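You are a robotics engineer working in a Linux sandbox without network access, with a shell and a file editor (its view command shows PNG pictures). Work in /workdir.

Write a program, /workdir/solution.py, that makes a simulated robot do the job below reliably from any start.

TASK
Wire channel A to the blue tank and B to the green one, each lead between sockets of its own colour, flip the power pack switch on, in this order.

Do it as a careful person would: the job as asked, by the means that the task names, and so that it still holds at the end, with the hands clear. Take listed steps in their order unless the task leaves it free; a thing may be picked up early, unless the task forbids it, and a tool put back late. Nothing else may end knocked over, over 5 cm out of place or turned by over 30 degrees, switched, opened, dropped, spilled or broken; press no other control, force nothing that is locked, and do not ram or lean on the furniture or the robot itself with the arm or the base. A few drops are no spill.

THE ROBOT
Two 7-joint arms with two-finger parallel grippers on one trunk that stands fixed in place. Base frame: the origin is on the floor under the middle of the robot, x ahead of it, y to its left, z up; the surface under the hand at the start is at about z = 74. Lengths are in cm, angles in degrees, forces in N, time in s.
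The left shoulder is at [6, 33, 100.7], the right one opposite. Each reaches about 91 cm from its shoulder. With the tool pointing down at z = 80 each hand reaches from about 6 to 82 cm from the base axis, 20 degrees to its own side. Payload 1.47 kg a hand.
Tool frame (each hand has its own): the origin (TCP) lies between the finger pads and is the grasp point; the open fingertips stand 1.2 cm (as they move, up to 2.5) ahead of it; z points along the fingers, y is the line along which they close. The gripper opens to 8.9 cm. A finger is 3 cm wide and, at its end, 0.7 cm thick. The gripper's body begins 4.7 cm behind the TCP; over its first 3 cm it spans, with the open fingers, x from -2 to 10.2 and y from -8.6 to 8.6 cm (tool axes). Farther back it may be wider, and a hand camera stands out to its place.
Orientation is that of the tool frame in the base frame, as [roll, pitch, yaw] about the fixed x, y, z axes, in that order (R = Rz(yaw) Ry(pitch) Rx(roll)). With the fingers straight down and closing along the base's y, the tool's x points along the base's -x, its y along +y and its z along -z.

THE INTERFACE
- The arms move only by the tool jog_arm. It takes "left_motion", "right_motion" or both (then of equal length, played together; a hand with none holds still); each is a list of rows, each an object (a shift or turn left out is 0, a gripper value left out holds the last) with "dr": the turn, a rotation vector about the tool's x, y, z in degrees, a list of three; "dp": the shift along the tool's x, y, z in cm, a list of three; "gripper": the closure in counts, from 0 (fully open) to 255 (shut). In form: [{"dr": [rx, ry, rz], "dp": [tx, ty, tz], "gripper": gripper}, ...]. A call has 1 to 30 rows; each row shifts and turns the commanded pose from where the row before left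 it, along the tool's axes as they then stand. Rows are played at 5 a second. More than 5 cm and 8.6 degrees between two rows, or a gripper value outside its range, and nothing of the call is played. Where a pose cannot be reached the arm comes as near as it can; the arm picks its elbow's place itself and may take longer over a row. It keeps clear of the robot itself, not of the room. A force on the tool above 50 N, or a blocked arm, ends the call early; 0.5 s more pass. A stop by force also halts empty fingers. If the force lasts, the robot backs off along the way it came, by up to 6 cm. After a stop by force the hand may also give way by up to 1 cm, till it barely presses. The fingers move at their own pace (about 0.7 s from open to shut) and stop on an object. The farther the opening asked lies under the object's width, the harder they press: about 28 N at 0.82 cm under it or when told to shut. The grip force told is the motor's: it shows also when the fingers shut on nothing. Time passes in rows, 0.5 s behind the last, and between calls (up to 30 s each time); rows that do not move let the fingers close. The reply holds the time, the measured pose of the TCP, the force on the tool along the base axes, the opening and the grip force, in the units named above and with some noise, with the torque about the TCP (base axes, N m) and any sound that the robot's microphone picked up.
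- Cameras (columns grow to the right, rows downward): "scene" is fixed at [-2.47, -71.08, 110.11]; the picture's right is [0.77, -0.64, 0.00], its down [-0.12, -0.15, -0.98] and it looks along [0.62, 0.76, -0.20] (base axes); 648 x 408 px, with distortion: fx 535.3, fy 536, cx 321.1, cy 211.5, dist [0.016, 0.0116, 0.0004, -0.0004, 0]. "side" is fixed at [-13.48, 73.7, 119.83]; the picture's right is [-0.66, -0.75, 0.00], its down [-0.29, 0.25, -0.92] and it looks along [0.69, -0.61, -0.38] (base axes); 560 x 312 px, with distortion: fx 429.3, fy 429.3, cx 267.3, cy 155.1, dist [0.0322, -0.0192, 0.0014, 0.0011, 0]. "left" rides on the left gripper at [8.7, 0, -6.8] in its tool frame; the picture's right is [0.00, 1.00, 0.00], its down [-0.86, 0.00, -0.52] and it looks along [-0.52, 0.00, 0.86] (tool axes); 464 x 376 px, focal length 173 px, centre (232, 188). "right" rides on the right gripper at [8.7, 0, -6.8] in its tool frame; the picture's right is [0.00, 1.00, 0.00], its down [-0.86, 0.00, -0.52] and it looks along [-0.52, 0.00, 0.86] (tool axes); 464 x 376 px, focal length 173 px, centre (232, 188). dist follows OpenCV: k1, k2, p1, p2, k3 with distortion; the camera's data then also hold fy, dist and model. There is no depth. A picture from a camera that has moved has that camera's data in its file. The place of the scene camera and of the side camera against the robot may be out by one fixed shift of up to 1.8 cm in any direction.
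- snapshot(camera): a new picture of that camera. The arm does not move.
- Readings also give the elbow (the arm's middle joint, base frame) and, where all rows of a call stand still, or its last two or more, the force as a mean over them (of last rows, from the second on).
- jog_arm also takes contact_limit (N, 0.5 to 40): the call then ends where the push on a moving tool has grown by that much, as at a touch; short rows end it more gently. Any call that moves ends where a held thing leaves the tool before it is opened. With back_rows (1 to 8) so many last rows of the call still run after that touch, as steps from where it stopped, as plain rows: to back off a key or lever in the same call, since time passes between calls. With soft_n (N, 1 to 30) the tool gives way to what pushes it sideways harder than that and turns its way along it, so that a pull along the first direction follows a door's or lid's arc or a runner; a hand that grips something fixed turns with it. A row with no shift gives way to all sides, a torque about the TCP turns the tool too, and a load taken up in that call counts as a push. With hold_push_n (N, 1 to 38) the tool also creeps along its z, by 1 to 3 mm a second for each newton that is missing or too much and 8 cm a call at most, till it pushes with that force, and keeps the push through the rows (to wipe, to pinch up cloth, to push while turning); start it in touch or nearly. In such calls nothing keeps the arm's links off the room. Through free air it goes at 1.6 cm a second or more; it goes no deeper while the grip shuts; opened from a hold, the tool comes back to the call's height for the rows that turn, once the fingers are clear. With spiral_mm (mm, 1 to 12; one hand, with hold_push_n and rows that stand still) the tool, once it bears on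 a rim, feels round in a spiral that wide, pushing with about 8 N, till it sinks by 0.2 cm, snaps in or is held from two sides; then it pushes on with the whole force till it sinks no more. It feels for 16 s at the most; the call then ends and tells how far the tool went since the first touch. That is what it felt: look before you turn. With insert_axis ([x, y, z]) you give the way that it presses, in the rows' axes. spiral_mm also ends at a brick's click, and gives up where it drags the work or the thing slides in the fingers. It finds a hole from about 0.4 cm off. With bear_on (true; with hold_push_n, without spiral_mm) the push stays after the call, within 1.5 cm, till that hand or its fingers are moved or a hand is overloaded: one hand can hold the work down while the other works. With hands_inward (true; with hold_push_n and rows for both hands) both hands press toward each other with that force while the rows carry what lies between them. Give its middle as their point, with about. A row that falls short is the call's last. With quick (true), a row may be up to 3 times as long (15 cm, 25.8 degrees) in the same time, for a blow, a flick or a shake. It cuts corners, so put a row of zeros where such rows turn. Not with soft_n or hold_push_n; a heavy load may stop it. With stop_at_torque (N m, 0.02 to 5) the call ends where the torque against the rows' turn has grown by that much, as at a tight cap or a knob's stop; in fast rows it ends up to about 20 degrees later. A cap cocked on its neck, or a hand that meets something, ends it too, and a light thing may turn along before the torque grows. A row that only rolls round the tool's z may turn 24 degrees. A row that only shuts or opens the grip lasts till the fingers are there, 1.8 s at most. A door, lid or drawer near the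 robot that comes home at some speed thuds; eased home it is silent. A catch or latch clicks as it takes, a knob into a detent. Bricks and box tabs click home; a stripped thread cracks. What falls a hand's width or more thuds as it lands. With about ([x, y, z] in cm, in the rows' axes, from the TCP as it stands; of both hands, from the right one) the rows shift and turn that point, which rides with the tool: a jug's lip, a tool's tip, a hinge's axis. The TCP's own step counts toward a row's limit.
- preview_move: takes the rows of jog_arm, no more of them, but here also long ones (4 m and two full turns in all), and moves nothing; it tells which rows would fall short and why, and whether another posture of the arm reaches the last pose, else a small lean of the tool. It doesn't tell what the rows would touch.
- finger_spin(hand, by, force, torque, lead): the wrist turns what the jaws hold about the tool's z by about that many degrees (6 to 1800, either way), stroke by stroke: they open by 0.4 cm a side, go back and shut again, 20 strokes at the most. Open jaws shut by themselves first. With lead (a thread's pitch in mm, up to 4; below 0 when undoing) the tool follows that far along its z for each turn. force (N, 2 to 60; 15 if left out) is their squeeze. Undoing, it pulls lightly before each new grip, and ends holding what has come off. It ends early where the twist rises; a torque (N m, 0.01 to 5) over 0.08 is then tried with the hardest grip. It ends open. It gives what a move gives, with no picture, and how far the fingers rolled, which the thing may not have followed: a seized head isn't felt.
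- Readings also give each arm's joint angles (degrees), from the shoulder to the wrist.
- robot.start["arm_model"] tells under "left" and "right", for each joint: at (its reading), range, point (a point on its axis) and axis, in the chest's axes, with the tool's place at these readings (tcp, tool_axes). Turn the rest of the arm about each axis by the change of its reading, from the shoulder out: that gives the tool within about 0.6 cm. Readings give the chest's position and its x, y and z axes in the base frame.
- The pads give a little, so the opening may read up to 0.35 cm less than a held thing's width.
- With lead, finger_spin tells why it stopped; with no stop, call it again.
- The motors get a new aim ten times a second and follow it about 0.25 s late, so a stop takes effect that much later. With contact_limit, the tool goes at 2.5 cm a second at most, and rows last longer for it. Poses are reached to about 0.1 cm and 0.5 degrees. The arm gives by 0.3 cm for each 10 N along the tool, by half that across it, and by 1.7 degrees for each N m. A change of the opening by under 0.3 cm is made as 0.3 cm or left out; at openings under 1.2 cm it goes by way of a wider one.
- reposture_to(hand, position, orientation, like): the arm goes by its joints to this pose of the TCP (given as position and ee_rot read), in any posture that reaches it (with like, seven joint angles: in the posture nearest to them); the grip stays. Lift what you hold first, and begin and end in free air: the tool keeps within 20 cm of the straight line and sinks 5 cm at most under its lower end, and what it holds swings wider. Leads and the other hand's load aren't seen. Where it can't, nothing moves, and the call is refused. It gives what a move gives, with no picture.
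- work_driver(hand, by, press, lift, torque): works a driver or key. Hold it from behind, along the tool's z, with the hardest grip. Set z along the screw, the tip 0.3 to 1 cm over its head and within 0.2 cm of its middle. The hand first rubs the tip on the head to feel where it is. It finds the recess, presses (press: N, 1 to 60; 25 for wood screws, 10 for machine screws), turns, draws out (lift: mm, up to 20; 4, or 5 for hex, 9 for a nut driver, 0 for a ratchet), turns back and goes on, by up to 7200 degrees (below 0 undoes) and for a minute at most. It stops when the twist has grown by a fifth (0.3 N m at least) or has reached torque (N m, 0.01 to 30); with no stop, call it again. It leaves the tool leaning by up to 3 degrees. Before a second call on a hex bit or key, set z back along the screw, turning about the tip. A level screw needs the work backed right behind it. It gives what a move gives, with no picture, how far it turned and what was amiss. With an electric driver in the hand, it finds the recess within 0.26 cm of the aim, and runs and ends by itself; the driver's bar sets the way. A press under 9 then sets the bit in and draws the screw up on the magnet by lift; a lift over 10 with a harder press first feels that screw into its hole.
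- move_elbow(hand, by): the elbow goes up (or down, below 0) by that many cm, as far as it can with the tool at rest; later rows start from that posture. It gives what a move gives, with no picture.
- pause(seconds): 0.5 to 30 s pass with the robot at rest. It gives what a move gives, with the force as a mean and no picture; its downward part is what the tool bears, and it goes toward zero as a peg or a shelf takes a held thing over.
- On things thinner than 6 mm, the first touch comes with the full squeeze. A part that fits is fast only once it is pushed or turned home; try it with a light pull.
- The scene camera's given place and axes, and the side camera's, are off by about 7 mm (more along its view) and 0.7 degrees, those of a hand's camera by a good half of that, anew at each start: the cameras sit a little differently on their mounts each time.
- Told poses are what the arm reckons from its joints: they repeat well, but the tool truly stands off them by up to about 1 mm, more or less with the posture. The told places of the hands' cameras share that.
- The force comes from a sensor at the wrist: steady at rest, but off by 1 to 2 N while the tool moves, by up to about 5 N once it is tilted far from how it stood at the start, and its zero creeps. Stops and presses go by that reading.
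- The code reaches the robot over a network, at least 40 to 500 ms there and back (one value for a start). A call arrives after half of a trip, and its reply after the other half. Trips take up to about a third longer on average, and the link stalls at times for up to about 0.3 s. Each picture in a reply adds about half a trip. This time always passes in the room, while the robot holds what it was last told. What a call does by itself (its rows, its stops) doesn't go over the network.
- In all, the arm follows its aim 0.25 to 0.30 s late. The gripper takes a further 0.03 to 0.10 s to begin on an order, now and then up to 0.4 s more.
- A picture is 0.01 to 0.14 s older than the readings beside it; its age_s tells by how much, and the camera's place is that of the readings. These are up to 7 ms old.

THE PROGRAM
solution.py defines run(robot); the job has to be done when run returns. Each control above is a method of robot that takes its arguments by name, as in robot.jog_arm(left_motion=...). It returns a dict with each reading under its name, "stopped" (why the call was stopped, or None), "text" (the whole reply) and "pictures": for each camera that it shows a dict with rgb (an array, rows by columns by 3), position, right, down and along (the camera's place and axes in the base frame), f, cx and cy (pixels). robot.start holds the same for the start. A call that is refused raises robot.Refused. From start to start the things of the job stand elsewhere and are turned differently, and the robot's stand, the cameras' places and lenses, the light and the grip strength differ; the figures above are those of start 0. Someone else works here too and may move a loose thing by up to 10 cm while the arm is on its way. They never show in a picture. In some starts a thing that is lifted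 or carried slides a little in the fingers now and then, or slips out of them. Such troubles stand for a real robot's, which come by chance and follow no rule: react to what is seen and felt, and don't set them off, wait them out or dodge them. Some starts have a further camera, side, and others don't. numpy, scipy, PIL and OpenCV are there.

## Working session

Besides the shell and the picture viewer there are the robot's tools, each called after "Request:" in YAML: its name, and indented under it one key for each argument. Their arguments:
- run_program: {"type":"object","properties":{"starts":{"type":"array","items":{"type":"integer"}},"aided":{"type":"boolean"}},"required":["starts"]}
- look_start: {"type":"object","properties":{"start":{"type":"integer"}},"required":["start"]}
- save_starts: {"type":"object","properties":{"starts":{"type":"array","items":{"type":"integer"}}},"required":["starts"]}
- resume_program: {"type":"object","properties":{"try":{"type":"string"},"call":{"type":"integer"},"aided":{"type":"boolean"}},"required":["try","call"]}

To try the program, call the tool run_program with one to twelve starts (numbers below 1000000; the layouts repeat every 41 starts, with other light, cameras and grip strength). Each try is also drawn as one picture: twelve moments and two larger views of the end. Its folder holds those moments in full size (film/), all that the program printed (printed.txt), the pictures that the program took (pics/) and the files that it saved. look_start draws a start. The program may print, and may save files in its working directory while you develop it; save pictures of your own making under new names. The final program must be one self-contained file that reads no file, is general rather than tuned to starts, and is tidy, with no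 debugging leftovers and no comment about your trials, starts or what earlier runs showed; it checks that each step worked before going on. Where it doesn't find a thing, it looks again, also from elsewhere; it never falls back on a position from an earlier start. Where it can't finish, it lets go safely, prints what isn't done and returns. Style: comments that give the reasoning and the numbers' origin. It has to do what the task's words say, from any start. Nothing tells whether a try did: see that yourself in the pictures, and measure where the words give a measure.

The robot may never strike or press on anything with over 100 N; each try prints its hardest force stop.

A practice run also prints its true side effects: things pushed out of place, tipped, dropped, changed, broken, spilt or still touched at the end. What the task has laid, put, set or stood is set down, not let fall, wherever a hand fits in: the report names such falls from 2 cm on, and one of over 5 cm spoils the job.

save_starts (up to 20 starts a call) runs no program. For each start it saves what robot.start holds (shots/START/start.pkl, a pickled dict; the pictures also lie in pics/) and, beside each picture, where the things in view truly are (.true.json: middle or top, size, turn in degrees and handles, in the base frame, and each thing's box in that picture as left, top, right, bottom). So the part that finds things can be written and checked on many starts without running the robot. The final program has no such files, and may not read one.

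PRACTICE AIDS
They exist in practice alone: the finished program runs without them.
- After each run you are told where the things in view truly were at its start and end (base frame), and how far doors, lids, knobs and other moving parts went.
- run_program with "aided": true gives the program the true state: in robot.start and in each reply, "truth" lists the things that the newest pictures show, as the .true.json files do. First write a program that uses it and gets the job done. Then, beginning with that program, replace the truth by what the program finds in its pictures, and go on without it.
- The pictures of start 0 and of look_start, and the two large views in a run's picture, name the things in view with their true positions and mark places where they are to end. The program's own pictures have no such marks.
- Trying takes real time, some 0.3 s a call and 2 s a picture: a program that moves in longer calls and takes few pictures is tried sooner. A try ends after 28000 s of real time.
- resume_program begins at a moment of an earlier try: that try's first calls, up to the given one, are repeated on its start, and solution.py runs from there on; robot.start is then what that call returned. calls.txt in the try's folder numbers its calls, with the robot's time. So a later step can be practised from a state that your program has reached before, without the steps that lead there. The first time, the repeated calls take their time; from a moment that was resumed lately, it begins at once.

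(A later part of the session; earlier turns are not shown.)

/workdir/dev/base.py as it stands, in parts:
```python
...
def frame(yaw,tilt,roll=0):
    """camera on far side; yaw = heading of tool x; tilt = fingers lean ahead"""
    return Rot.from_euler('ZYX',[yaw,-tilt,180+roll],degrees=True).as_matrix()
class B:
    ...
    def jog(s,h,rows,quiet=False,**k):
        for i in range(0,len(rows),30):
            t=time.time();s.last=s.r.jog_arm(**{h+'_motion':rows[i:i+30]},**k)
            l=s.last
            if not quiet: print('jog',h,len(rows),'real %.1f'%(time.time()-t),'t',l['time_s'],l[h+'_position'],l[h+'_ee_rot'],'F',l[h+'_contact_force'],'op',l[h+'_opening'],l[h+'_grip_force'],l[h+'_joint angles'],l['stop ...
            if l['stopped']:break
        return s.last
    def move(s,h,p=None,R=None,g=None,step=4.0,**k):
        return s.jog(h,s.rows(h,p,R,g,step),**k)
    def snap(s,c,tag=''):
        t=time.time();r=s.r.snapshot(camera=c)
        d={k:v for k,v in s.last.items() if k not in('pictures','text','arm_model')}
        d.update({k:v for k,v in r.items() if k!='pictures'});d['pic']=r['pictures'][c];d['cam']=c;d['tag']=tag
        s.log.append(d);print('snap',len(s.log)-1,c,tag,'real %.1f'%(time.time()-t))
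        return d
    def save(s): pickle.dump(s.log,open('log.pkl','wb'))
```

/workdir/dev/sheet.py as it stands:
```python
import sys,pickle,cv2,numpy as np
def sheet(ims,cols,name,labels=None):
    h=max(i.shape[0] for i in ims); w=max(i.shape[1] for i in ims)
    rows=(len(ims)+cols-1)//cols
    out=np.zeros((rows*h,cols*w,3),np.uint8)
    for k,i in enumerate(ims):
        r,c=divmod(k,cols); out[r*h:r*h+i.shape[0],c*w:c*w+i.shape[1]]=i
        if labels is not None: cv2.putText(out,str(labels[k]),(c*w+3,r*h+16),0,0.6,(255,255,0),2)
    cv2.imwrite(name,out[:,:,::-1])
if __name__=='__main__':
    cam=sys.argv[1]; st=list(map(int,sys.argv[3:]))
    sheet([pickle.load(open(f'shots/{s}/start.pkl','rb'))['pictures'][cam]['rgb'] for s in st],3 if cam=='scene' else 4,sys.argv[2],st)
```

```bash
cd /workdir; ls runs/002_start16 runs/002_start16/pics; head -c 4500 runs/002_start16/printed.txt; cat > dev/show.py <<'E'
import sys,pickle,cv2
sys.path.insert(0,'/workdir/dev')
from sheet import sheet
L=pickle.load(open(sys.argv[1]+'/log.pkl','rb'));sc=float(sys.argv[2]);cols=int(sys.argv[3])
idx=list(map(int,sys.argv[4:])) or range(len(L))
sheet([cv2.resize(L[i]['pic']['rgb'],None,fx=sc,fy=sc,interpolation=cv2.INTER_CUBIC if sc>1 else cv2.INTER_AREA) for i in idx],cols,'view/a.png',['%d %s'%(i,L[i]['tag']) for i in idx])
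E
python3 dev/show.py runs/002_start16 1 4 1 2 3 4 5 6 7 8 9 10 12 15
```

```text
runs/002_start16:
calls.txt
film
film.png
log.pkl
pics
printed.txt
solution.py

runs/002_start16/pics:
000_left.json
000_left.png
000_right.json
000_right.png
000_scene.json
000_scene.png
000_side.json
000_side.png
001_left.json
001_left.png
002_left.json
002_left.png
009_left.json
009_left.png
011_left.json
011_left.png
013_left.json
013_left.png
016_left.json
016_left.png
018_left.json
018_left.png
020_left.json
020_left.png
023_left.json
023_left.png
026_left.json
026_left.png
029_left.json
029_left.png
031_left.json
031_left.png
033_left.json
033_left.png
035_left.json
035_left.png
037_left.json
037_left.png
040_left.json
040_left.png
042_left.json
042_left.png
043_scene.json
043_scene.png
044_side.json
044_side.png
snap 0 left  real 0.3
{'stopped': None, 'text': 'taken', 'taken': ''}
jog right 12 real 1.8 t 3.2 [35.01, -35.02, 104.97] [180.0, -0.2, 89.7] F [-0.2, 0.0, -0.5] op 8.88 0.0 [33.2, -42.9, -26.0, 135.3, -17.3, 84.7, -74.5] None []
time_s: 3.2
left_position: [38.35, 7.95, 109.61]
left_ee_rot: [-180.0, 0.0, 180.0]
left_contact_force: [0.2, 0.1, -0.1]
left_moment: [-0.02, 0.02, 0.01]
left_opening: 8.88
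left_grip_force: 0.1
left_joint angles: [42.0, -13.2, -3.7, 109.6, -0.8, 83.6, -141.5]
left_elbow: [4.99, 34.31, 130.4]
right_position: [35.01, -35.02, 104.97]
right_ee_rot: [180.0, -0.2, 89.7]
right_contact_force: [-0.2, 0.0, -0.5]
right_moment: [-0.01, -0.02, 0.0]
right_opening: 8.88
right_grip_force: 0.0
right_joint angles: [33.2, -42.9, -26.0, 135.3, -17.3, 84.7, -74.5]
right_elbow: [-6.5, -44.0, 125.41]
right joints allow a turn about the tool's z of: [350.0, -170.0]
chest position: [0.01, -0.0, 100.71]
chest axes: [[1.0, 0.0, 0.0], [0.0, 1.0, 0.0], [0.0, 0.0, 1.0]] ['stopped', 'text', 'time_s', 'left_position', 'left_ee_rot', 'left_contact_force', 'left_moment', 'left_opening', 'left_grip_force', 'left_joint angles', 'left_elbow', 'right_position', 'right_ee_rot', 'right_contact_force', 'right_moment', 'right_opening', 'right_grip_force', 'right_joint angles', 'right_elbow', "right joints allow a turn about the tool's z of", 'chest position', 'chest axes', 'truth', 'pictures']
jog right 12 real 1.7 t 6.2 [35.0, -34.95, 105.0] [179.7, -20.0, 0.5] F [-0.2, 0.2, 0.3] op 8.88 0.0 [4.5, -56.3, -6.5, 151.8, -6.0, 64.4, 1.1] None []
jog left 12 real 1.9 t 9.3 [38.01, 25.02, 104.94] [179.9, -0.3, -89.9] F [0.2, 0.2, 0.0] op 8.88 0.0 [20.0, -29.4, -4.8, 130.7, -2.1, 78.6, -73.7] None []
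jog left 12 real 1.7 t 12.3 [38.02, 20.02, 104.95] [-179.6, -19.8, -0.2] F [0.2, 0.4, -0.1] op 8.88 0.0 [0.4, -44.6, 20.7, 144.3, 9.4, 59.5, 14.2] None []
snap 1 left  real 0.5
jog left 7 real 1.9 t 15.6 [40.09, 21.91, 85.05] [179.8, -70.1, 0.1] F [0.4, 0.1, -0.1] op 8.88 0.0 [62.3, -16.3, -30.8, 176.2, -141.0, 60.3, 161.3] None []
snap 2 left  real 0.3
jog left 2 real 0.7 t 16.8 [42.0, 22.02, 79.98] [-180.0, -65.2, -0.1] F [0.0, 0.4, -0.2] op 8.88 0.0 [63.9, 2.8, -32.0, 168.2, -145.8, 56.4, 175.5] None []
snap 3 left  real 0.4
jog left 4 real 0.8 t 18.1 [42.0, 24.26, 80.78] [-178.8, -63.1, -12.7] F [0.2, 0.3, -0.2] op 8.88 0.0 [54.1, -5.4, -40.8, 171.0, -175.5, 50.2, 174.3] None []
snap 4 left  real 0.5
jog left 8 real 1.3 t 20.4 [45.03, -4.03, 85.09] [179.6, -69.9, 0.4] F [0.2, 0.6, -0.6] op 8.88 0.0 [73.8, 20.7, -13.0, 131.6, -104.1, 55.2, 152.3] None []
snap 5 left  real 0.4
jog left 2 real 0.7 t 21.7 [47.09, -3.93, 79.99] [180.0, -65.3, 0.2] F [0.2, 0.4, -0.3] op 8.88 0.0 [69.5, 28.5, -12.9, 126.6, -106.7, 49.1, 155.4] None []
snap 6 left  real 0.4
jog left 4 real 0.8 t 23.2 [46.94, 1.94, 82.01] [179.9, -59.8, -29.8] F [0.2, -0.2, 0.3] op 8.88 0.0 [48.1, 13.0, -8.6, 140.5, -166.2, 33.3, 175.1] None []
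snap 7 left  real 0.5
jog left 6 real 1.1 t 25.2 [45.05, 0.02, 92.04] [180.0, -30.2, -0.4] F [0.6, 0.4, 0.0] op 8.88 0.1 [57.0, 0.2, -11.9, 132.2, -41.6, 32.0, 77.6] None []
jog left 3 real 0.7 t 26.5 [54.02, -3.93, 89.91] [179.8, -29.9, 0.4] F [0.4, 0.0, 0.2] op 8.88 0.0 [52.2, 18.2, -11.6, 113.8, -33.5, 29.6, 68.9] None []
snap 8 left  real 0.4
jog left 12 real 1.7 t 29.6 [41.93, -0.0, 90.14] [-179.9, -20.3, -90.1] F [0.3, 0.0, 0.0] op 8.88 0.0 [24.0, 1.1, 13.8, 131.5, 26.1, 37.6, -71.7] None []
snap 9 left  real 0.5
jog left 3 real 0.7 t 30.9 [41.82, -1.98, 80.89] [179.8, -19.7, -90.0] F [-0.1, -0.2, 0.2] op 8.88 0.1 [25.6, 15.0, 16.1, 132.0, 28.5, 23.1, -74.6] None []
snap 10 left  real 0.3
jog left 1 real 0.7 t 32.2 [41.8, -1.95, 80.89] [179.8, -19.7, -89.9] F [0.2, -0.1, -0.2] op 5.41 0.0 [25.6, 15.0, 16.1, 132.1, 28.5, 23.1, -74.6] None []
snap 11 left g100 real 0.3
jog left 1 real 0.6 t 33.3 [41.8, -1.95, 80.89] [179.8, -19.7, -90.0] F [0.0, 0.0, 0.0] op 3.27 0.1 [25.6, 15.0, 16.1, 132.1, 28.5, 23.1, -74.6] None []
snap 12 left g160 real 0.3
jog left 1 real 0.6 t 34.5 [41.8, -1.95, 80.89] [179.8, -19.7, -90.0] F [0.1, -0.1, -0.1] op 1.88 0.1 [25.6, 15.0, 16.1, 132.1, 28.5, 23.1, -74.6] None []
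snap 13 left g200 real 0.3
jog left 1 real 0.5 t 35.4 [41.8, -1.95, 80.89] [179.8, -19.7, -90.0] F [0.1, -0.1, -0.2] op 1.19 0.1 [25.6, 15.0, 16.1, 132.1, 28.5, 23.1, -74.6] None []
snap 14 left g220 real 0.5
jog left 1 real 0.6 t 36.5 [41.8, -1.95, 80.89] [179.8, -19.7, -90.0] F [0.1, -0.2, 0.0] op 0.0 22.5 [25.6, 15.0, 16.1, 132.1, 28.5, 23.1
```

View /workdir/view/a.png

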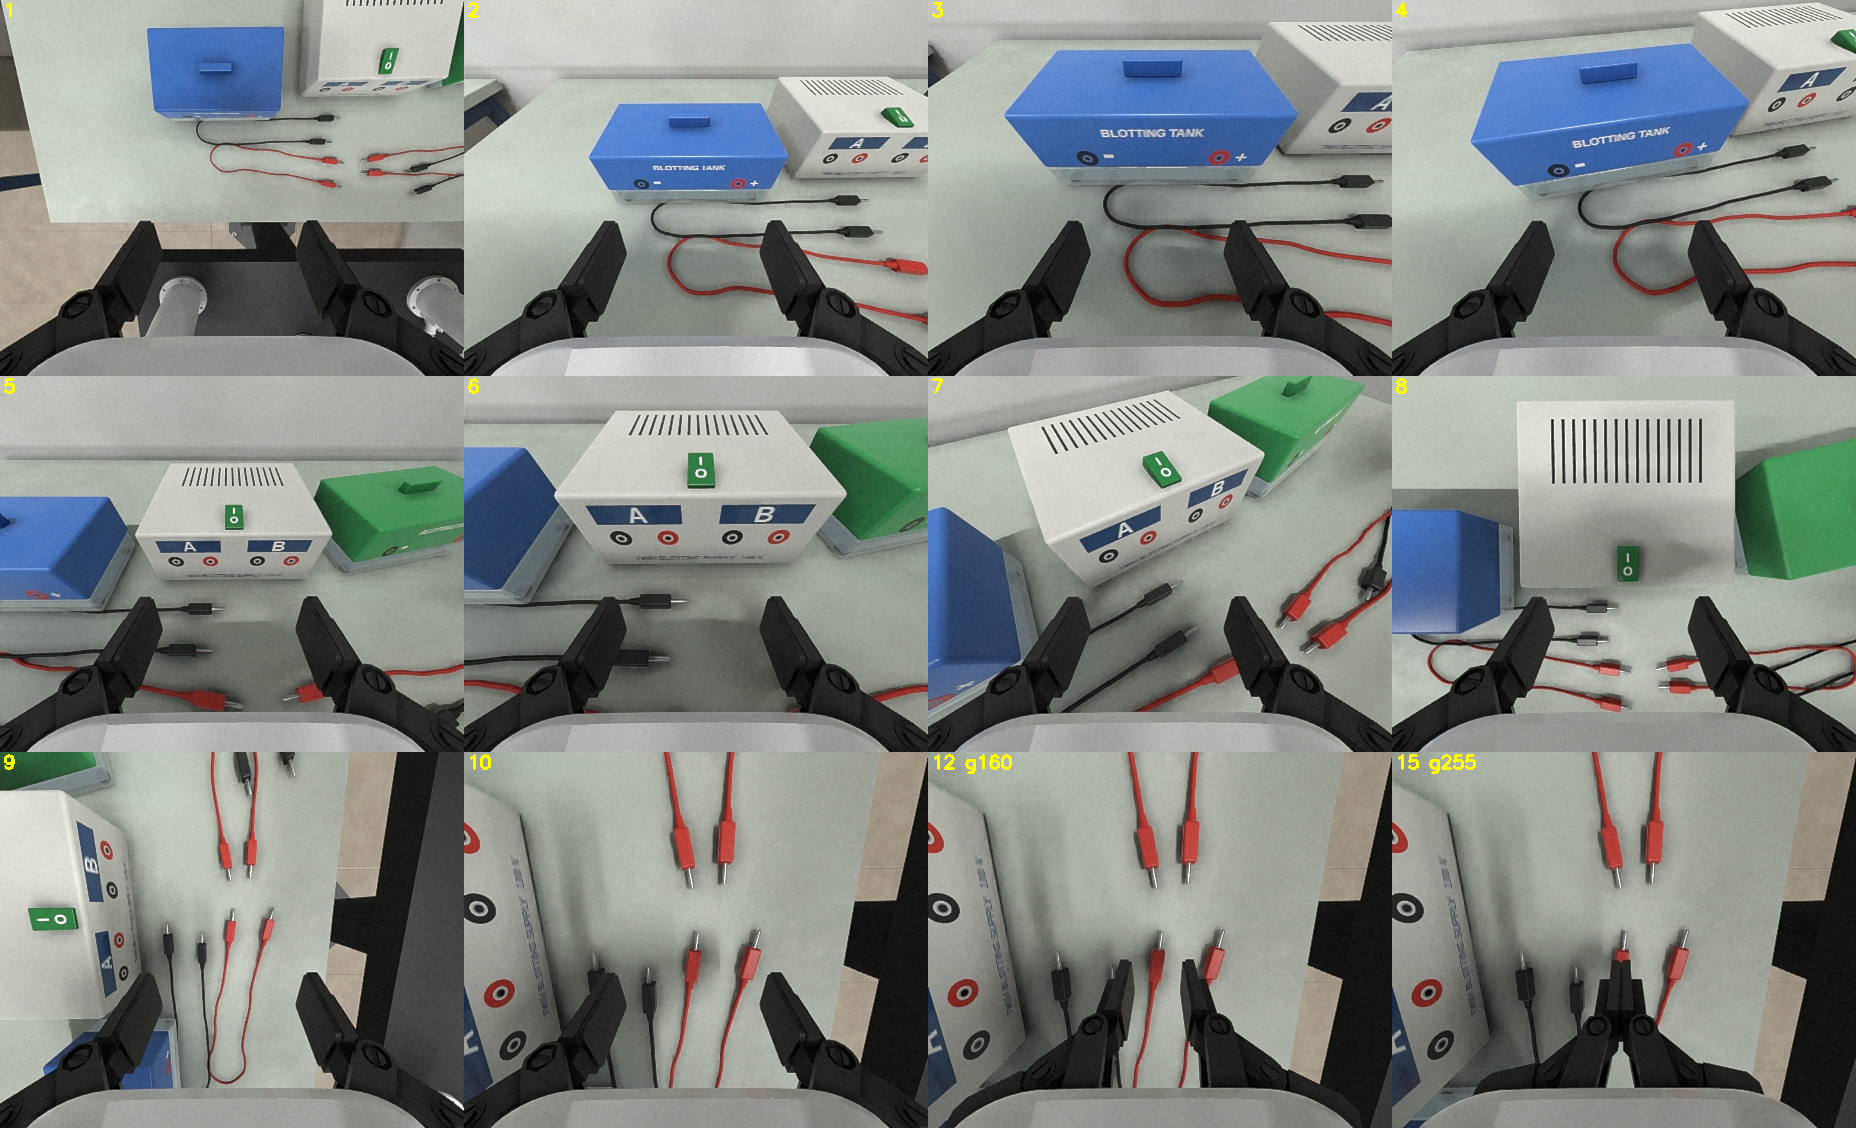

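```bash
cd /workdir; python3 -c "
import pickle,cv2,sys
sys.path.insert(0,'dev')
from sheet import sheet
L=pickle.load(open('runs/002_start16/log.pkl','rb'))
z=lambda i,x,y,w,h,s:cv2.resize(L[i]['pic']['rgb'][y:y+h,x:x+w],None,fx=s,fy=s,interpolation=cv2.INTER_CUBIC)
sheet([z(6,120,110,140,90,6),z(3,130,110,210,135,4),z(10,170,50,140,90,6),z(10,0,200,280,176,3)],2,'view/a.png')
"
```

```text
(no output)
```

View /workdir/view/a.png

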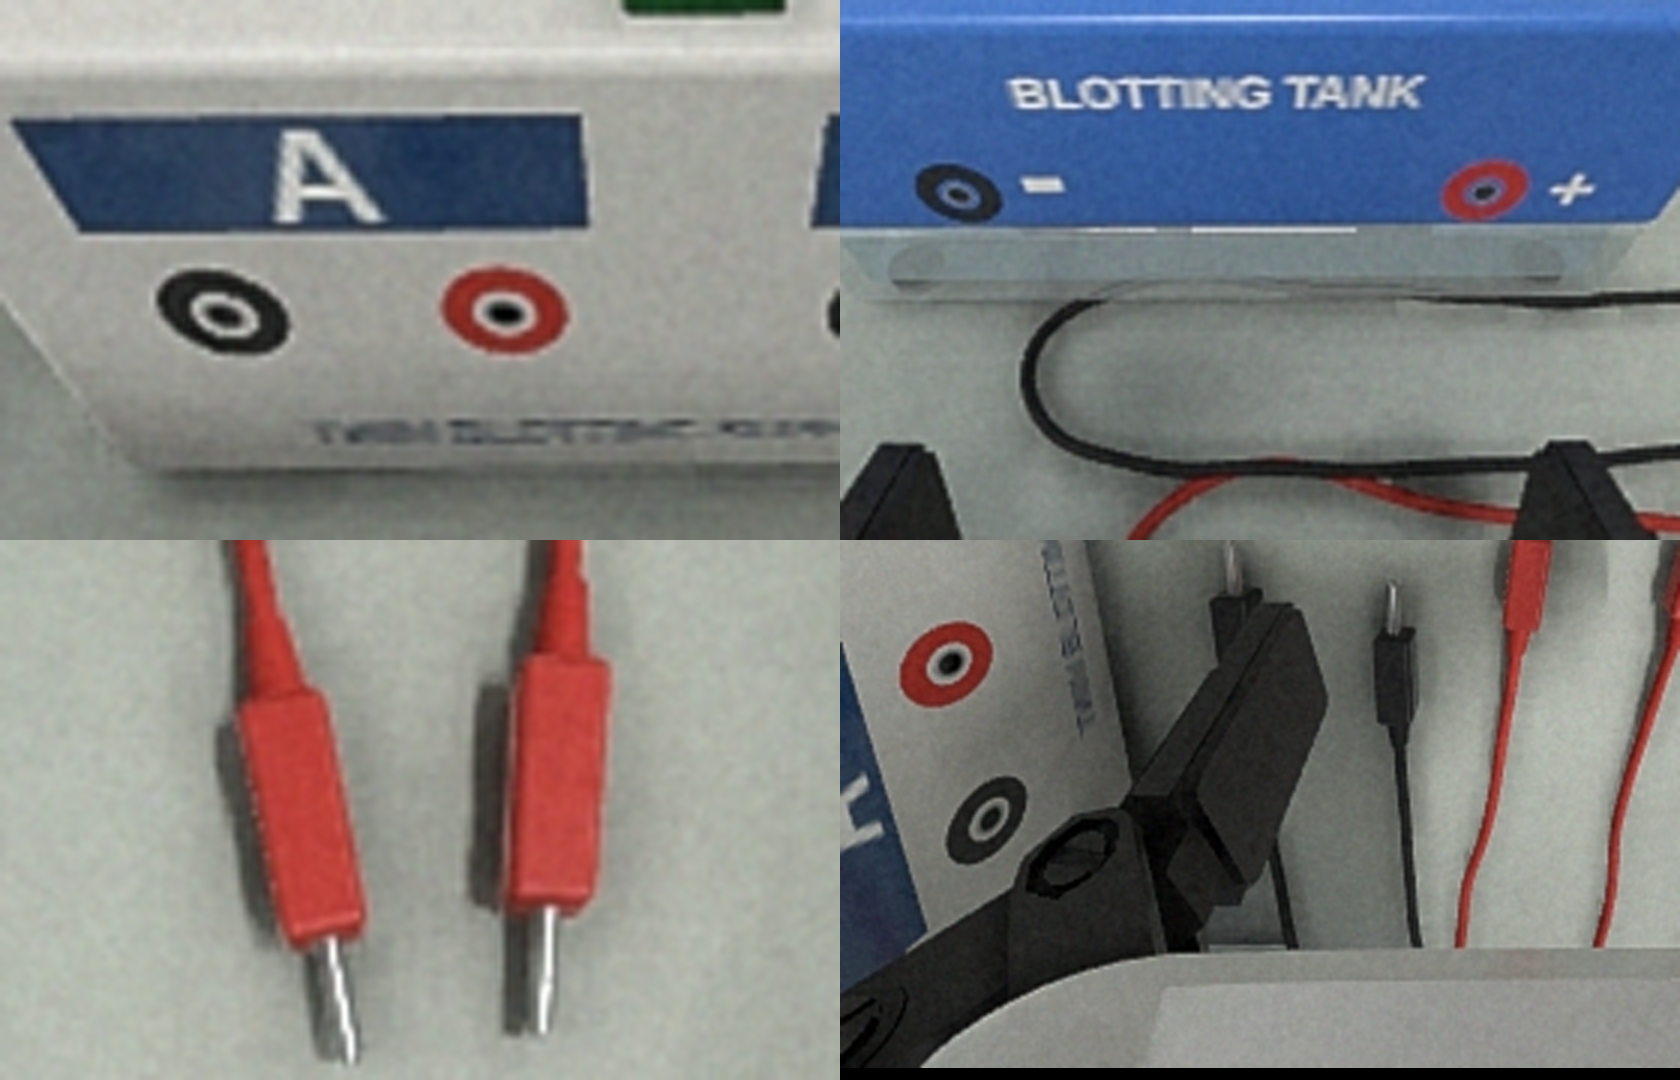

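```bash
cd /workdir; cat > dev/e2.py <<'E'
def run(robot):
    b=B(robot)
    sw=[t for t in robot.start['truth'] if t['name']=='power pack switch'][0]
    c=np.array(sw['centre']);c[0]-=2.3;c[2]=0
    try:
        b.move('right',[33,-35,105],frame(170,0))
        for h,s in (('left',1),('right',-1)):
            V=[([-8,0,95],-180,0),([-6,0,84],-180,0),([-8,5,82],-180,10),([-8,-5,82],-180,-5),([-10,-6,84],-140,0),([-13,0,85],-100,0),([-13,6,83],-90,15),([-14,8,83],-50,20),([-14,0,84],0,25),([-15,-6,84],30,25),([-20,0,95],0,35),([-12,3,82],0,15),([-12,-3,82],0,15)]
            for d,yaw,tilt in V:
                b.move(h,c+np.array(d)*[1,s,1],frame(yaw*s,tilt));b.snap(h,'open')
            b.move(h,c+[-15,0,88],frame(0,15))
            for g in (150,220):
                b.jog(h,[{'gripper':g}]);b.snap(h,'g%d'%g)
            b.move(h,c+[-15,25*s,90],frame(0,25),g=0);b.snap(h,'tank')
            b.move(h,c+[-18,32*s,88],frame(-50*s,25),g=0);b.snap(h,'tank')
            b.move(h,c+[-18,16*s,88],frame(40*s,25),g=0);b.snap(h,'tank')
            b.move(h,[33,38*s,105],frame(0,10))
    finally: b.save()
E
cat dev/base.py dev/e2.py > solution.py
```

```text
(no output)
```

Request:
run_program:
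  starts: [3,17,1]
  aided: true

```text
start 3: the program ran to its end; ended at 76 s after 77 calls; force stops 0; side effects: none; picture: runs/003_start3/film.png
truly, at the start (base frame, cm): red lead middle [39.4, 34.2, 74.3]; red plug middle [36.7, 18.5, 74.6], turned 82.0 degrees; red plug middle [41.7, 18.5, 74.6], turned -90.0 degrees; black lead middle [44.8, 22.4, 74.2]; black plug middle [34.8, 10.1, 74.6], turned 88.0 degrees; black plug middle [39.1, 7.6, 74.6], turned 62.0 degrees; black lead middle [32.2, -34.8, 74.3]; black plug middle [26.1, -21.2, 74.6], turned 72.0 degrees; black plug middle [31.6, -18.0, 74.6], turned -81.0 degrees; red lead middle [36.5, -23.2, 74.3]; red plug middle [38.9, -7.3, 74.6], turned 31.0 degrees; red plug middle [43.6, -9.2, 74.6], turned 31.0 degrees; power pack switch middle [53.0, -0.4, 83.4], turned to -12.0 degrees (shut -12.0, open 12.0); green blotting tank middle [56.5, -26.8, 79.3], turned -87.0 degrees; power pack middle [59.6, -1.4, 78.6], turned -98.0 degrees; blue blotting tank middle [66.5, 24.2, 79.3], turned -95.0 degrees
truly, at the end (base frame, cm): red lead middle [39.4, 34.2, 74.3]; red plug middle [36.7, 18.5, 74.6], turned 82.0 degrees; red plug middle [41.7, 18.5, 74.6], turned -90.0 degrees; black lead middle [44.8, 22.4, 74.2]; black plug middle [34.8, 10.1, 74.6], turned 88.0 degrees; black plug middle [39.1, 7.6, 74.6], turned 62.0 degrees; black lead middle [32.2, -34.8, 74.3]; black plug middle [26.1, -21.2, 74.6], turned 72.0 degrees; black plug middle [31.6, -18.0, 74.6], turned -81.0 degrees; red lead middle [36.5, -23.2, 74.3]; red plug middle [38.9, -7.3, 74.6], turned 31.0 degrees; red plug middle [43.6, -9.2, 74.6], turned 31.0 degrees; power pack switch middle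 [53.0, -0.4, 83.4], turned to -12.0 degrees (shut -12.0, open 12.0); green blotting tank middle [56.5, -26.8, 79.3], turned -87.0 degrees; blue blotting tank middle [66.5, 24.2, 79.3], turned -95.0 degrees
truly, parts that move: power pack switch turns from -12 (shut) to 12 (open) degrees: -12 at the start, -12 to -12 on the way, -12 at the end
8, -6.45, 83.04] [179.9, -14.7, 90.3] F [0.0, -0.2, -0.2] op 8.88 0.0 [74.6, -1.7, -37.7, 146.7, 23.4, 27.7, -73.6] None []
snap 24 right open real 0.7
jog right 6 real 1.2 t 55.1 [36.66, -8.36, 82.95] [-180.0, -20.3, 49.9] F [-0.5, -0.1, -0.1] op 8.88 0.0 [60.9, -8.5, -23.0, 160.4, 7.2, 7.6, -19.4] None []
snap 25 right open real 0.4
jog right 7 real 1.4 t 57.1 [36.77, -0.37, 84.04] [179.9, -25.1, 0.1] F [-0.8, -0.6, 0.1] op 8.88 0.1 [37.2, 1.8, 13.6, 142.6, -47.4, 27.1, 91.8] None []
snap 26 right open real 0.5
jog right 4 real 1.0 t 58.6 [35.68, 5.62, 84.05] [179.9, -24.5, -29.9] F [-0.7, 0.2, -0.4] op 8.88 0.1 [49.3, 15.1, 12.5, 122.2, -37.2, 50.3, 117.4] None []
snap 27 right open real 0.7
jog right 4 real 0.9 t 60.1 [30.65, -0.49, 94.9] [180.0, -35.3, 0.1] F [-0.6, -1.0, -0.3] op 8.88 0.1 [51.5, -19.9, 13.5, 147.0, -40.8, 43.9, 92.8] None []
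snap 28 right open real 0.5
jog right 4 real 0.9 t 61.6 [38.73, -3.28, 82.04] [179.9, -14.9, -0.1] F [-0.7, -0.2, -0.3] op 8.88 0.1 [43.5, 4.4, 0.7, 142.4, -25.6, 24.8, 66.8] None []
snap 29 right open real 0.5
jog right 2 real 0.7 t 62.7 [38.66, 2.5, 81.96] [179.8, -14.9, -0.2] F [-0.6, -0.4, -0.4] op 8.88 0.1 [46.8, 11.2, 3.2, 132.9, -25.9, 28.8, 72.0] None []
snap 30 right open real 0.6
jog right 2 real 0.8 t 63.8 [35.61, -0.47, 87.98] [-179.7, -15.3, 0.3] F [-0.7, -0.6, -0.8] op 8.88 0.1 [46.4, -4.1, 5.0, 140.3, -19.8, 35.5, 66.4] None []
jog right 1 real 1.1 t 64.9 [35.63, -0.43, 88.0] [-179.8, -15.3, 0.3] F [-0.7, -0.1, -0.3] op 3.7 0.2 [46.4, -4.0, 5.0, 140.1, -19.8, 35.6, 66.4] None []
snap 31 right g150 real 0.6
jog right 1 real 0.8 t 66.2 [35.63, -0.43, 88.0] [-179.8, -15.3, 0.3] F [-0.6, 0.0, -0.5] op 1.19 0.0 [46.4, -4.0, 5.0, 140.1, -19.8, 35.6, 66.4] None []
snap 32 right g220 real 0.6
jog right 7 real 1.5 t 68.4 [35.67, -25.38, 90.05] [-179.9, -24.7, -0.3] F [-1.0, -0.5, -0.5] op 8.88 0.0 [28.7, -47.9, -15.7, 173.6, -34.2, 33.4, 41.5] None []
snap 33 right tank real 0.5
jog right 7 real 1.4 t 70.5 [32.76, -32.41, 87.99] [179.8, -25.5, 50.3] F [-0.3, -0.6, -0.5] op 8.88 0.0 [29.6, -68.7, -58.4, 173.3, -42.2, 50.0, -33.7] None []
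snap 34 right tank real 0.7
jog right 12 real 2.1 t 73.6 [32.68, -16.37, 87.91] [179.4, -25.3, -40.1] F [-1.1, -0.4, -0.3] op 8.88 0.1 [35.7, -24.2, 10.7, 158.2, -28.8, 48.0, 105.7] None []
snap 35 right tank real 0.3
jog right 7 real 1.6 t 75.8 [33.13, -38.08, 104.92] [-179.7, -9.8, 0.5] F [-0.7, 0.2, -0.2] op 8.88 0.1 [39.1, -61.6, -30.6, 143.2, -29.8, 84.9, 20.7] None []

start 17: the program ran to its end; ended at 76 s after 77 calls; force stops 0; side effects: none; picture: runs/003_start17/film.png
truly, at the start (base frame, cm): red lead middle [28.6, 22.9, 74.2]; red plug middle [28.7, 7.0, 74.6], turned 101.0 degrees; red plug middle [33.6, 7.8, 74.6], turned 103.0 degrees; black lead middle [47.2, 27.8, 74.2]; black plug middle [36.7, 15.9, 74.6], turned 61.0 degrees; black plug middle [40.9, 13.2, 74.6], turned 55.0 degrees; black lead middle [39.0, -17.4, 74.3]; black plug middle [29.6, -4.9, 74.6], turned 97.0 degrees; black plug middle [33.9, -2.2, 74.6], turned 116.0 degrees; red lead middle [35.3, -19.3, 74.4]; red plug middle [40.9, -4.8, 74.6], turned -121.0 degrees; red plug middle [45.4, -6.9, 74.6], turned -114.0 degrees; power pack switch middle [59.0, 0.4, 83.4], turned to -12.0 degrees (shut -12.0, open 12.0); blue blotting tank middle [55.8, 26.5, 79.3], turned -78.0 degrees; green blotting tank middle [58.6, -24.3, 79.3], turned -107.0 degrees; power pack middle [65.6, 1.4, 78.6], turned -81.0 degrees
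truly, at the end (base frame, cm): red lead middle [28.6, 22.9, 74.2]; red plug middle [28.7, 7.0, 74.6], turned 101.0 degrees; red plug middle [33.6, 7.8, 74.6], turned 103.0 degrees; black lead middle [47.2, 27.8, 74.2]; black plug middle [36.7, 15.9, 74.6], turned 61.0 degrees; black plug middle [40.9, 13.2, 74.6], turned 55.0 degrees; black lead middle [39.0, -17.4, 74.3]; black plug middle [29.6, -4.9, 74.6], turned 97.0 degrees; black plug middle [33.9, -2.2, 74.6], turned 116.0 degrees; red lead middle [35.3, -19.3, 74.4]; red plug middle [40.9, -4.8, 74.6], turned -121.0 degrees; red plug middle [45.4, -6.9, 74.6], turned -114.0 degrees; power pack switch middle [59.0, 0.4, 83.4], turned to -12.0 degrees (shut -12.0, open 12.0); blue blotting tank middle [55.8, 26.5, 79.3], turned -78.0 degrees; green blotting tank middle [58.6, -24.3, 79.3], turned -107.0 degrees
truly, parts that move: power pack switch turns from -12 (shut) to 12 (open) degrees: -12 at the start, -12 to -12 on the way, -12 at the end
51.9 [43.82, -5.62, 83.05] [179.8, -14.9, 90.2] F [-0.2, 0.0, -0.1] op 8.88 0.1 [78.6, 11.5, -46.2, 133.8, 37.3, 35.3, -86.9] None []
snap 24 right open real 0.8
jog right 6 real 1.3 t 53.9 [42.6, -7.52, 83.04] [-179.8, -19.7, 49.8] F [-0.4, 0.5, 0.1] op 8.88 0.1 [87.0, 2.2, -50.4, 148.0, 28.7, 12.9, -39.9] None []
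snap 25 right open real 0.5
jog right 7 real 1.4 t 56.1 [42.76, 0.36, 83.98] [-179.8, -25.4, 0.0] F [0.3, 0.1, 0.1] op 8.88 0.0 [121.8, 31.2, -72.0, 136.6, 27.1, 19.3, 32.0] None []
snap 26 right open real 0.5
jog right 4 real 1.1 t 57.7 [41.75, 6.32, 83.94] [179.4, -24.9, -30.0] F [0.1, 0.4, 0.2] op 8.88 0.0 [118.5, 50.4, -71.2, 114.3, 30.3, 47.7, 65.8] None []
snap 27 right open real 0.7
jog right 4 real 1.1 t 59.4 [36.65, 0.38, 94.89] [-179.5, -35.0, 0.1] F [0.2, 0.8, -0.1] op 8.88 0.0 [162.5, 41.7, -107.4, 143.4, 21.5, 30.7, 40.9] None []
snap 28 right open real 0.4
jog right 4 real 1.0 t 61.0 [44.71, -2.61, 82.11] [179.7, -15.0, 0.0] F [0.1, 0.3, -0.1] op 8.88 0.0 [102.9, 24.6, -60.8, 132.6, 23.8, 26.2, 25.9] None []
snap 29 right open real 0.5
jog right 2 real 0.8 t 62.2 [44.73, 3.4, 82.1] [-179.8, -15.2, -0.1] F [-0.1, 0.1, 0.1] op 8.88 0.0 [100.0, 30.5, -54.8, 123.3, 25.9, 30.3, 30.0] None []
snap 30 right open real 0.6
jog right 2 real 0.9 t 63.4 [41.67, 0.37, 87.99] [-179.8, -15.1, 0.1] F [0.0, 0.7, -0.1] op 8.88 0.0 [123.5, 18.9, -78.3, 131.2, 13.2, 34.9, 37.2] None []
jog right 1 real 1.3 t 64.6 [41.69, 0.39, 87.99] [180.0, -15.0, 0.1] F [-0.1, 0.3, 0.1] op 3.65 0.1 [123.2, 19.0, -78.1, 131.0, 13.3, 35.2, 37.2] None []
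snap 31 right g150 real 0.7
jog right 1 real 0.8 t 65.8 [41.69, 0.39, 87.99] [180.0, -15.0, 0.1] F [-0.1, 0.4, -0.2] op 1.25 0.1 [123.2, 19.0, -78.1, 131.0, 13.3, 35.2, 37.2] None []
snap 32 right g220 real 0.6
jog right 7 real 1.5 t 68.2 [41.64, -24.62, 89.93] [-179.9, -24.9, -0.2] F [0.1, 0.6, -0.4] op 8.88 0.1 [159.7, 35.8, -136.5, 163.4, 37.5, 24.3, -9.3] None []
snap 33 right tank real 0.5
jog right 7 real 1.5 t 70.4 [38.76, -31.63, 88.06] [179.8, -25.3, 50.3] F [0.1, 0.3, 0.3] op 8.88 0.1 [148.2, 31.6, -154.8, 162.5, 52.3, 45.2, -96.4] None []
snap 34 right tank real 0.7
jog right 12 real 2.2 t 73.6 [38.67, -15.59, 87.91] [179.7, -25.3, -40.1] F [-0.1, -0.1, -0.3] op 8.88 0.0 [139.1, 71.3, -100.9, 147.1, 55.1, 59.4, 37.6] None []
snap 35 right tank real 0.4
jog right 8 real 1.6 t 76.2 [33.18, -38.12, 105.0] [-179.7, -9.7, 0.2] F [-0.3, 0.2, 0.2] op 8.88 0.0 [136.7, 53.1, -160.4, 144.0, 21.1, 79.6, -32.8] None []

start 1: the program ran to its end; ended at 81 s after 77 calls; force stops 0; side effects: none; picture: runs/003_start1/film.png
truly, at the start (base frame, cm): red lead middle [47.1, 15.5, 74.2]; red plug middle [40.3, 1.2, 74.6], turned 74.0 degrees; red plug middle [45.1, -0.3, 74.6], turned 88.0 degrees; black lead middle [54.4, 27.0, 74.3]; black plug middle [45.3, 14.0, 74.6], turned -114.0 degrees; black plug middle [49.9, 11.8, 74.6], turned 62.0 degrees; black lead middle [30.4, -35.3, 74.2]; black plug middle [32.4, -19.5, 74.6], turned 54.0 degrees; black plug middle [37.2, -20.9, 74.6], turned 68.0 degrees; red lead middle [44.9, -32.2, 74.2]; red plug middle [46.7, -16.4, 74.6], turned 79.0 degrees; red plug middle [51.6, -17.8, 74.6], turned 74.0 degrees; power pack switch middle [58.5, -0.2, 83.4], turned to -12.0 degrees (shut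 -12.0, open 12.0)
truly, at the end (base frame, cm): red lead middle [47.1, 15.5, 74.2]; red plug middle [40.3, 1.2, 74.6], turned 74.0 degrees; red plug middle [45.1, -0.3, 74.6], turned 88.0 degrees; black lead middle [54.4, 27.0, 74.3]; black plug middle [45.3, 14.0, 74.6], turned -114.0 degrees; black plug middle [49.9, 11.8, 74.6], turned 62.0 degrees; black lead middle [30.4, -35.3, 74.2]; black plug middle [32.4, -19.5, 74.6], turned 54.0 degrees; black plug middle [37.2, -20.9, 74.6], turned 68.0 degrees; red lead middle [44.9, -32.2, 74.2]; red plug middle [46.7, -16.4, 74.6], turned 79.0 degrees; red plug middle [51.6, -17.8, 74.6], turned 74.0 degrees; power pack switch middle [58.5, -0.2, 83.4], turned to -12.0 degrees (shut -12.0, open 12.0); green blotting tank middle [66.7, -27.9, 79.3], turned -121.0 degrees
truly, parts that move: power pack switch turns from -12 (shut) to 12 (open) degrees: -12 at the start, -12 to -12 on the way, -12 at the end
.5 [43.11, -6.2, 83.09] [179.9, -14.8, 89.8] F [0.2, 0.0, 0.2] op 8.88 0.1 [74.0, 8.6, -41.5, 136.0, 33.8, 33.6, -84.3] None []
snap 24 right open real 0.5
jog right 6 real 1.8 t 55.4 [42.31, -8.27, 82.87] [-179.6, -19.7, 50.1] F [0.1, 0.2, 0.0] op 8.88 0.0 [78.1, 0.7, -42.3, 149.5, 27.4, 12.3, -40.2] None []
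snap 25 right open real 0.6
jog right 7 real 1.5 t 57.6 [42.24, -0.13, 84.03] [179.8, -25.3, -0.3] F [-0.5, -0.1, -0.1] op 8.88 0.1 [110.4, 16.4, -63.9, 138.6, -14.9, 18.0, 63.5] None []
snap 26 right open real 0.8
jog right 4 real 1.1 t 59.3 [41.05, 5.77, 84.04] [-179.8, -24.9, -29.7] F [-0.4, 0.2, 0.3] op 8.88 0.1 [108.1, 31.5, -56.1, 118.5, 1.4, 40.8, 85.4] None []
snap 27 right open real 0.5
jog right 4 real 1.5 t 61.8 [36.31, -0.06, 95.1] [179.9, -35.1, 0.0] F [-0.2, 0.0, 0.1] op 8.88 0.1 [175.1, 28.2, -120.0, 144.5, -9.1, 30.1, 63.5] None []
snap 28 right open real 0.6
jog right 4 real 1.7 t 64.4 [44.04, -3.26, 81.84] [-179.9, -14.7, -0.1] F [-0.1, -0.2, 0.3] op 8.88 0.0 [93.7, 17.3, -52.1, 135.5, 8.8, 23.1, 36.6] None []
snap 29 right open real 1.0
jog right 2 real 1.3 t 66.4 [44.31, 2.72, 82.0] [180.0, -15.3, 0.0] F [-0.5, 0.0, 0.1] op 8.88 0.1 [92.1, 24.1, -46.4, 125.9, 12.1, 27.3, 39.5] None []
snap 30 right open real 0.6
jog right 2 real 1.1 t 68.0 [41.22, -0.18, 88.07] [179.8, -15.0, 0.1] F [-0.1, 0.2, -0.1] op 8.88 0.1 [108.8, 6.0, -62.9, 132.5, -9.8, 34.9, 54.0] None []
jog right 1 real 0.8 t 69.3 [41.22, -0.19, 88.07] [179.8, -15.0, 0.1] F [-0.1, 0.0, 0.0] op 3.68 0.0 [108.8, 6.0, -62.9, 132.5, -9.8, 34.9, 53.9] None []
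snap 31 right g150 real 0.4
jog right 1 real 1.4 t 71.1 [41.22, -0.19, 88.07] [179.8, -15.0, 0.1] F [-0.1, 0.0, 0.0] op 1.2 0.1 [108.8, 6.0, -62.9, 132.5, -9.8, 34.9, 53.9] None []
snap 32 right g220 real 0.5
jog right 7 real 1.5 t 73.3 [41.08, -25.16, 89.97] [-179.7, -24.8, 0.0] F [-0.4, 0.0, 0.3] op 8.88 0.0 [66.7, -49.1, -54.6, 160.5, -69.4, 47.5, 63.5] None []
snap 33 right tank real 0.5
jog right 7 real 1.4 t 75.5 [38.26, -32.18, 87.99] [-180.0, -25.3, 50.0] F [-0.1, -0.1, 0.2] op 8.88 0.0 [54.9, -76.5, -73.1, 161.5, -63.3, 57.9, -15.3] None []
snap 34 right tank real 0.6
jog right 12 real 2.2 t 78.8 [38.27, -16.24, 87.9] [179.5, -25.2, -40.0] F [-0.1, 0.2, -0.2] op 8.88 0.1 [81.0, -19.2, -40.7, 149.2, -48.9, 53.6, 114.6] None []
snap 35 right tank real 0.5
jog right 8 real 1.7 t 81.3 [32.93, -38.01, 104.97] [-179.8, -10.2, 0.1] F [-0.1, -0.1, 0.2] op 8.88 0.0 [64.4, -77.5, -36.3, 140.9, -44.3, 101.2, 39.2] None []
```

```bash
cd /workdir; python3 dev/show.py runs/003_start17 0.7 6 0 1 2 3 4 5 6 7 8 9 10 11 12 13 14 15 16 17
cat > dev/ba.py <<'E'
import pickle,cv2,numpy as np,sys
from scipy.spatial.transform import Rotation as Rot
from scipy.optimize import least_squares
np.set_printoptions(precision=3,suppress=True,linewidth=200)
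def campose(pic,d):
    R=np.stack([pic['right'],pic['down'],pic['along']],1);u,_,vt=np.linalg.svd(R);R=u@vt
    return pic['position']+R@d[:3],R@Rot.from_rotvec(d[3:6],degrees=True).as_matrix()
def proj(pic,d,P):
    c,R=campose(pic,d);q=(P-c)@R;xy=q[...,:2]/np.maximum(q[...,2:],1e-3)
    f=173
    if len(d)>6: f=173+d[6]; xy=xy*(1+d[7]*(xy**2).sum(-1,keepdims=True))
    return xy*f+[231.5,187.5]+(d[8:10] if len(d)>8 else 0)
def ring(pic,d,P,yaw,rng=1.2):
    u=np.array([np.sin(yaw),-np.cos(yaw),0]);v=np.array([0,0,-1.]);s=0.04;n=int((1.15+rng)/s)
    g=np.arange(-n,n+1)*s;G=P+g[None,:,None]*u+g[:,None,None]*v
    uv=proj(pic,d,G).astype(np.float32)
    im=cv2.remap(pic['rgb'].astype(np.float32),uv[...,0],uv[...,1],cv2.INTER_CUBIC,borderMode=cv2.BORDER_REPLICATE)
    m=int(1.15/s);t=np.arange(-m,m+1)*s;r=np.hypot(t[None],t[:,None])
    T=cv2.GaussianBlur((~(((r<0.95)&(r>0.47))|(r<0.25))).astype(np.float32),(0,0),1.5)
    sc=cv2.matchTemplate(im[...,1]+im[...,2],T,cv2.TM_CCOEFF_NORMED,mask=(r<1.15).astype(np.float32));sc=np.nan_to_num(sc,posinf=0,neginf=0)
    i,j=np.unravel_index(sc.argmax(),sc.shape)
    if min(i,j)<1 or max(i,j)>len(sc)-2: return None
    di=0.5*(sc[i-1,j]-sc[i+1,j])/(sc[i-1,j]-2*sc[i,j]+sc[i+1,j]);dj=0.5*(sc[i,j-1]-sc[i,j+1])/(sc[i,j-1]-2*sc[i,j]+sc[i,j+1])
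    Q=P+(j+dj+m-n)*s*u+(i+di+m-n)*s*v
    e=proj(pic,d,Q+np.array([u,-u,v,-v])*1.05)
    if e.min()<0 or e[:,0].max()>463 or e[:,1].max()>375 or sc[i,j]<0.72: return None
    return proj(pic,d,Q),sc[i,j]
def solve(run,extra=0,verbose=True):
    L=pickle.load(open(run+'/log.pkl','rb'))
    sw=[t for l in L for t in l['truth'] if t['name']=='power pack switch'][0]
    yaw=np.arctan2(-sw['axis'][0],sw['axis'][1]);n=np.array([np.cos(yaw),np.sin(yaw),0]);l=np.array([-n[1],n[0],0])
    c=np.array(sw['centre'])-2.3*n;c[2]=78.8
    out={}
    for h in ('left','right'):
        P=c+np.array([6.5,2.5,-2.5,-6.5])[:,None]*l;d=np.zeros(6+extra)
        for it in range(3):
            obs=[(x['pic'],k,o[0],i) for i,x in enumerate(L) if x['cam']==h for k in range(4) for o in [ring(x['pic'],d,P[k],yaw,1.5 if it==0 else 0.5)] if o]
            def res(x): return np.concatenate([proj(p,x[12:],x[:12].reshape(4,3)[k])-uv for p,k,uv,i in obs])
            r=least_squares(res,np.r_[P.ravel(),d],loss='soft_l1',f_scale=0.5);P=r.x[:12].reshape(4,3);d=r.x[12:]
        if verbose:
            print(run,h,len(obs),'rms %.2f'%np.sqrt(np.mean(r.fun**2)),'cam',d)
            print('   depth',(P-sw['centre'])@n,'lat',(P-c)@l,'z',P[:,2])
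        out[h]=(d,P)
    return L,out
if __name__=='__main__':
    for run in sys.argv[2:]: solve(run,int(sys.argv[1]))
E
python3 dev/ba.py 0 runs/003_start*;python3 dev/ba.py 4 runs/003_start*
```

```text
runs/003_start1 left 54 rms 0.23 cam [-0.228 -0.232 -1.176 -0.625  0.304 -0.028]
   depth [-2.318 -2.297 -2.272 -2.245] lat [ 7.153  2.938 -2.88  -7.099] z [78.777 78.772 78.775 78.758]
runs/003_start1 right 53 rms 0.22 cam [-0.103 -0.534  0.034 -0.361  0.224  0.004]
   depth [-2.303 -2.313 -2.328 -2.334] lat [ 7.023  2.813 -2.991 -7.197] z [78.798 78.812 78.836 78.842]
runs/003_start17 left 48 rms 0.13 cam [ 0.093 -0.087  0.68  -0.023 -0.123  0.185]
   depth [-2.387 -2.372 -2.347 -2.324] lat [ 7.082  2.885 -2.914 -7.12 ] z [78.798 78.794 78.78  78.774]
runs/003_start17 right 53 rms 0.19 cam [ 0.069 -0.41  -0.104 -0.172  0.133 -0.254]
   depth [-2.401 -2.385 -2.359 -2.337] lat [ 7.137  2.938 -2.856 -7.053] z [78.733 78.733 78.73  78.721]
runs/003_start3 left 51 rms 0.26 cam [-0.153  0.012  0.347 -0.068  0.241 -0.44 ]
   depth [-2.256 -2.265 -2.261 -2.262] lat [ 7.189  2.982 -2.83  -7.037] z [78.937 78.946 78.937 78.932]
runs/003_start3 right 47 rms 0.22 cam [ 0.03   0.012  0.53  -0.014  0.156 -0.015]
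   depth [-2.324 -2.345 -2.375 -2.388] lat [ 7.088  2.886 -2.914 -7.112] z [78.682 78.697 78.715 78.721]
runs/003_start1 left 54 rms 0.19 cam [-0.172 -0.233 -1.193 -0.61   0.35   0.003  0.459 -0.001  0.8   -0.042]
   depth [-2.313 -2.295 -2.269 -2.246] lat [ 7.145  2.927 -2.893 -7.115] z [78.757 78.756 78.758 78.756]
runs/003_start1 right 53 rms 0.19 cam [-0.12  -0.543  0.113 -0.45   0.252 -0.062  0.054 -0.004 -0.065  0.274]
   depth [-2.328 -2.336 -2.347 -2.335] lat [ 7.031  2.828 -2.965 -7.174] z [78.784 78.788 78.821 78.819]
runs/003_start17 left 48 rms 0.12 cam [ 0.091 -0.092  0.69  -0.005 -0.124  0.183  0.219 -0.    -0.025 -0.088]
   depth [-2.387 -2.373 -2.348 -2.326] lat [ 7.084  2.887 -2.912 -7.116] z [78.779 78.777 78.764 78.761]
runs/003_start17 right 53 rms 0.18 cam [ 0.086 -0.423 -0.079 -0.135  0.168 -0.227 -0.257  0.     0.318 -0.282]
   depth [-2.403 -2.388 -2.362 -2.341] lat [ 7.131  2.932 -2.863 -7.059] z [78.739 78.739 78.733 78.725]
runs/003_start3 left 51 rms 0.24 cam [-0.172  0.013  0.317  0.008  0.263 -0.472  0.715  0.001 -0.111 -0.172]
   depth [-2.256 -2.258 -2.259 -2.263] lat [ 7.201  2.998 -2.819 -7.024] z [78.884 78.896 78.905 78.906]
runs/003_start3 right 47 rms 0.20 cam [ 0.033  0.013  0.461  0.099  0.121  0.036  0.061  0.003 -0.092 -0.466]
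   depth [-2.314 -2.322 -2.354 -2.38 ] lat [ 7.08   2.879 -2.928 -7.127] z [78.708 78.713 78.728 78.74 ]
```

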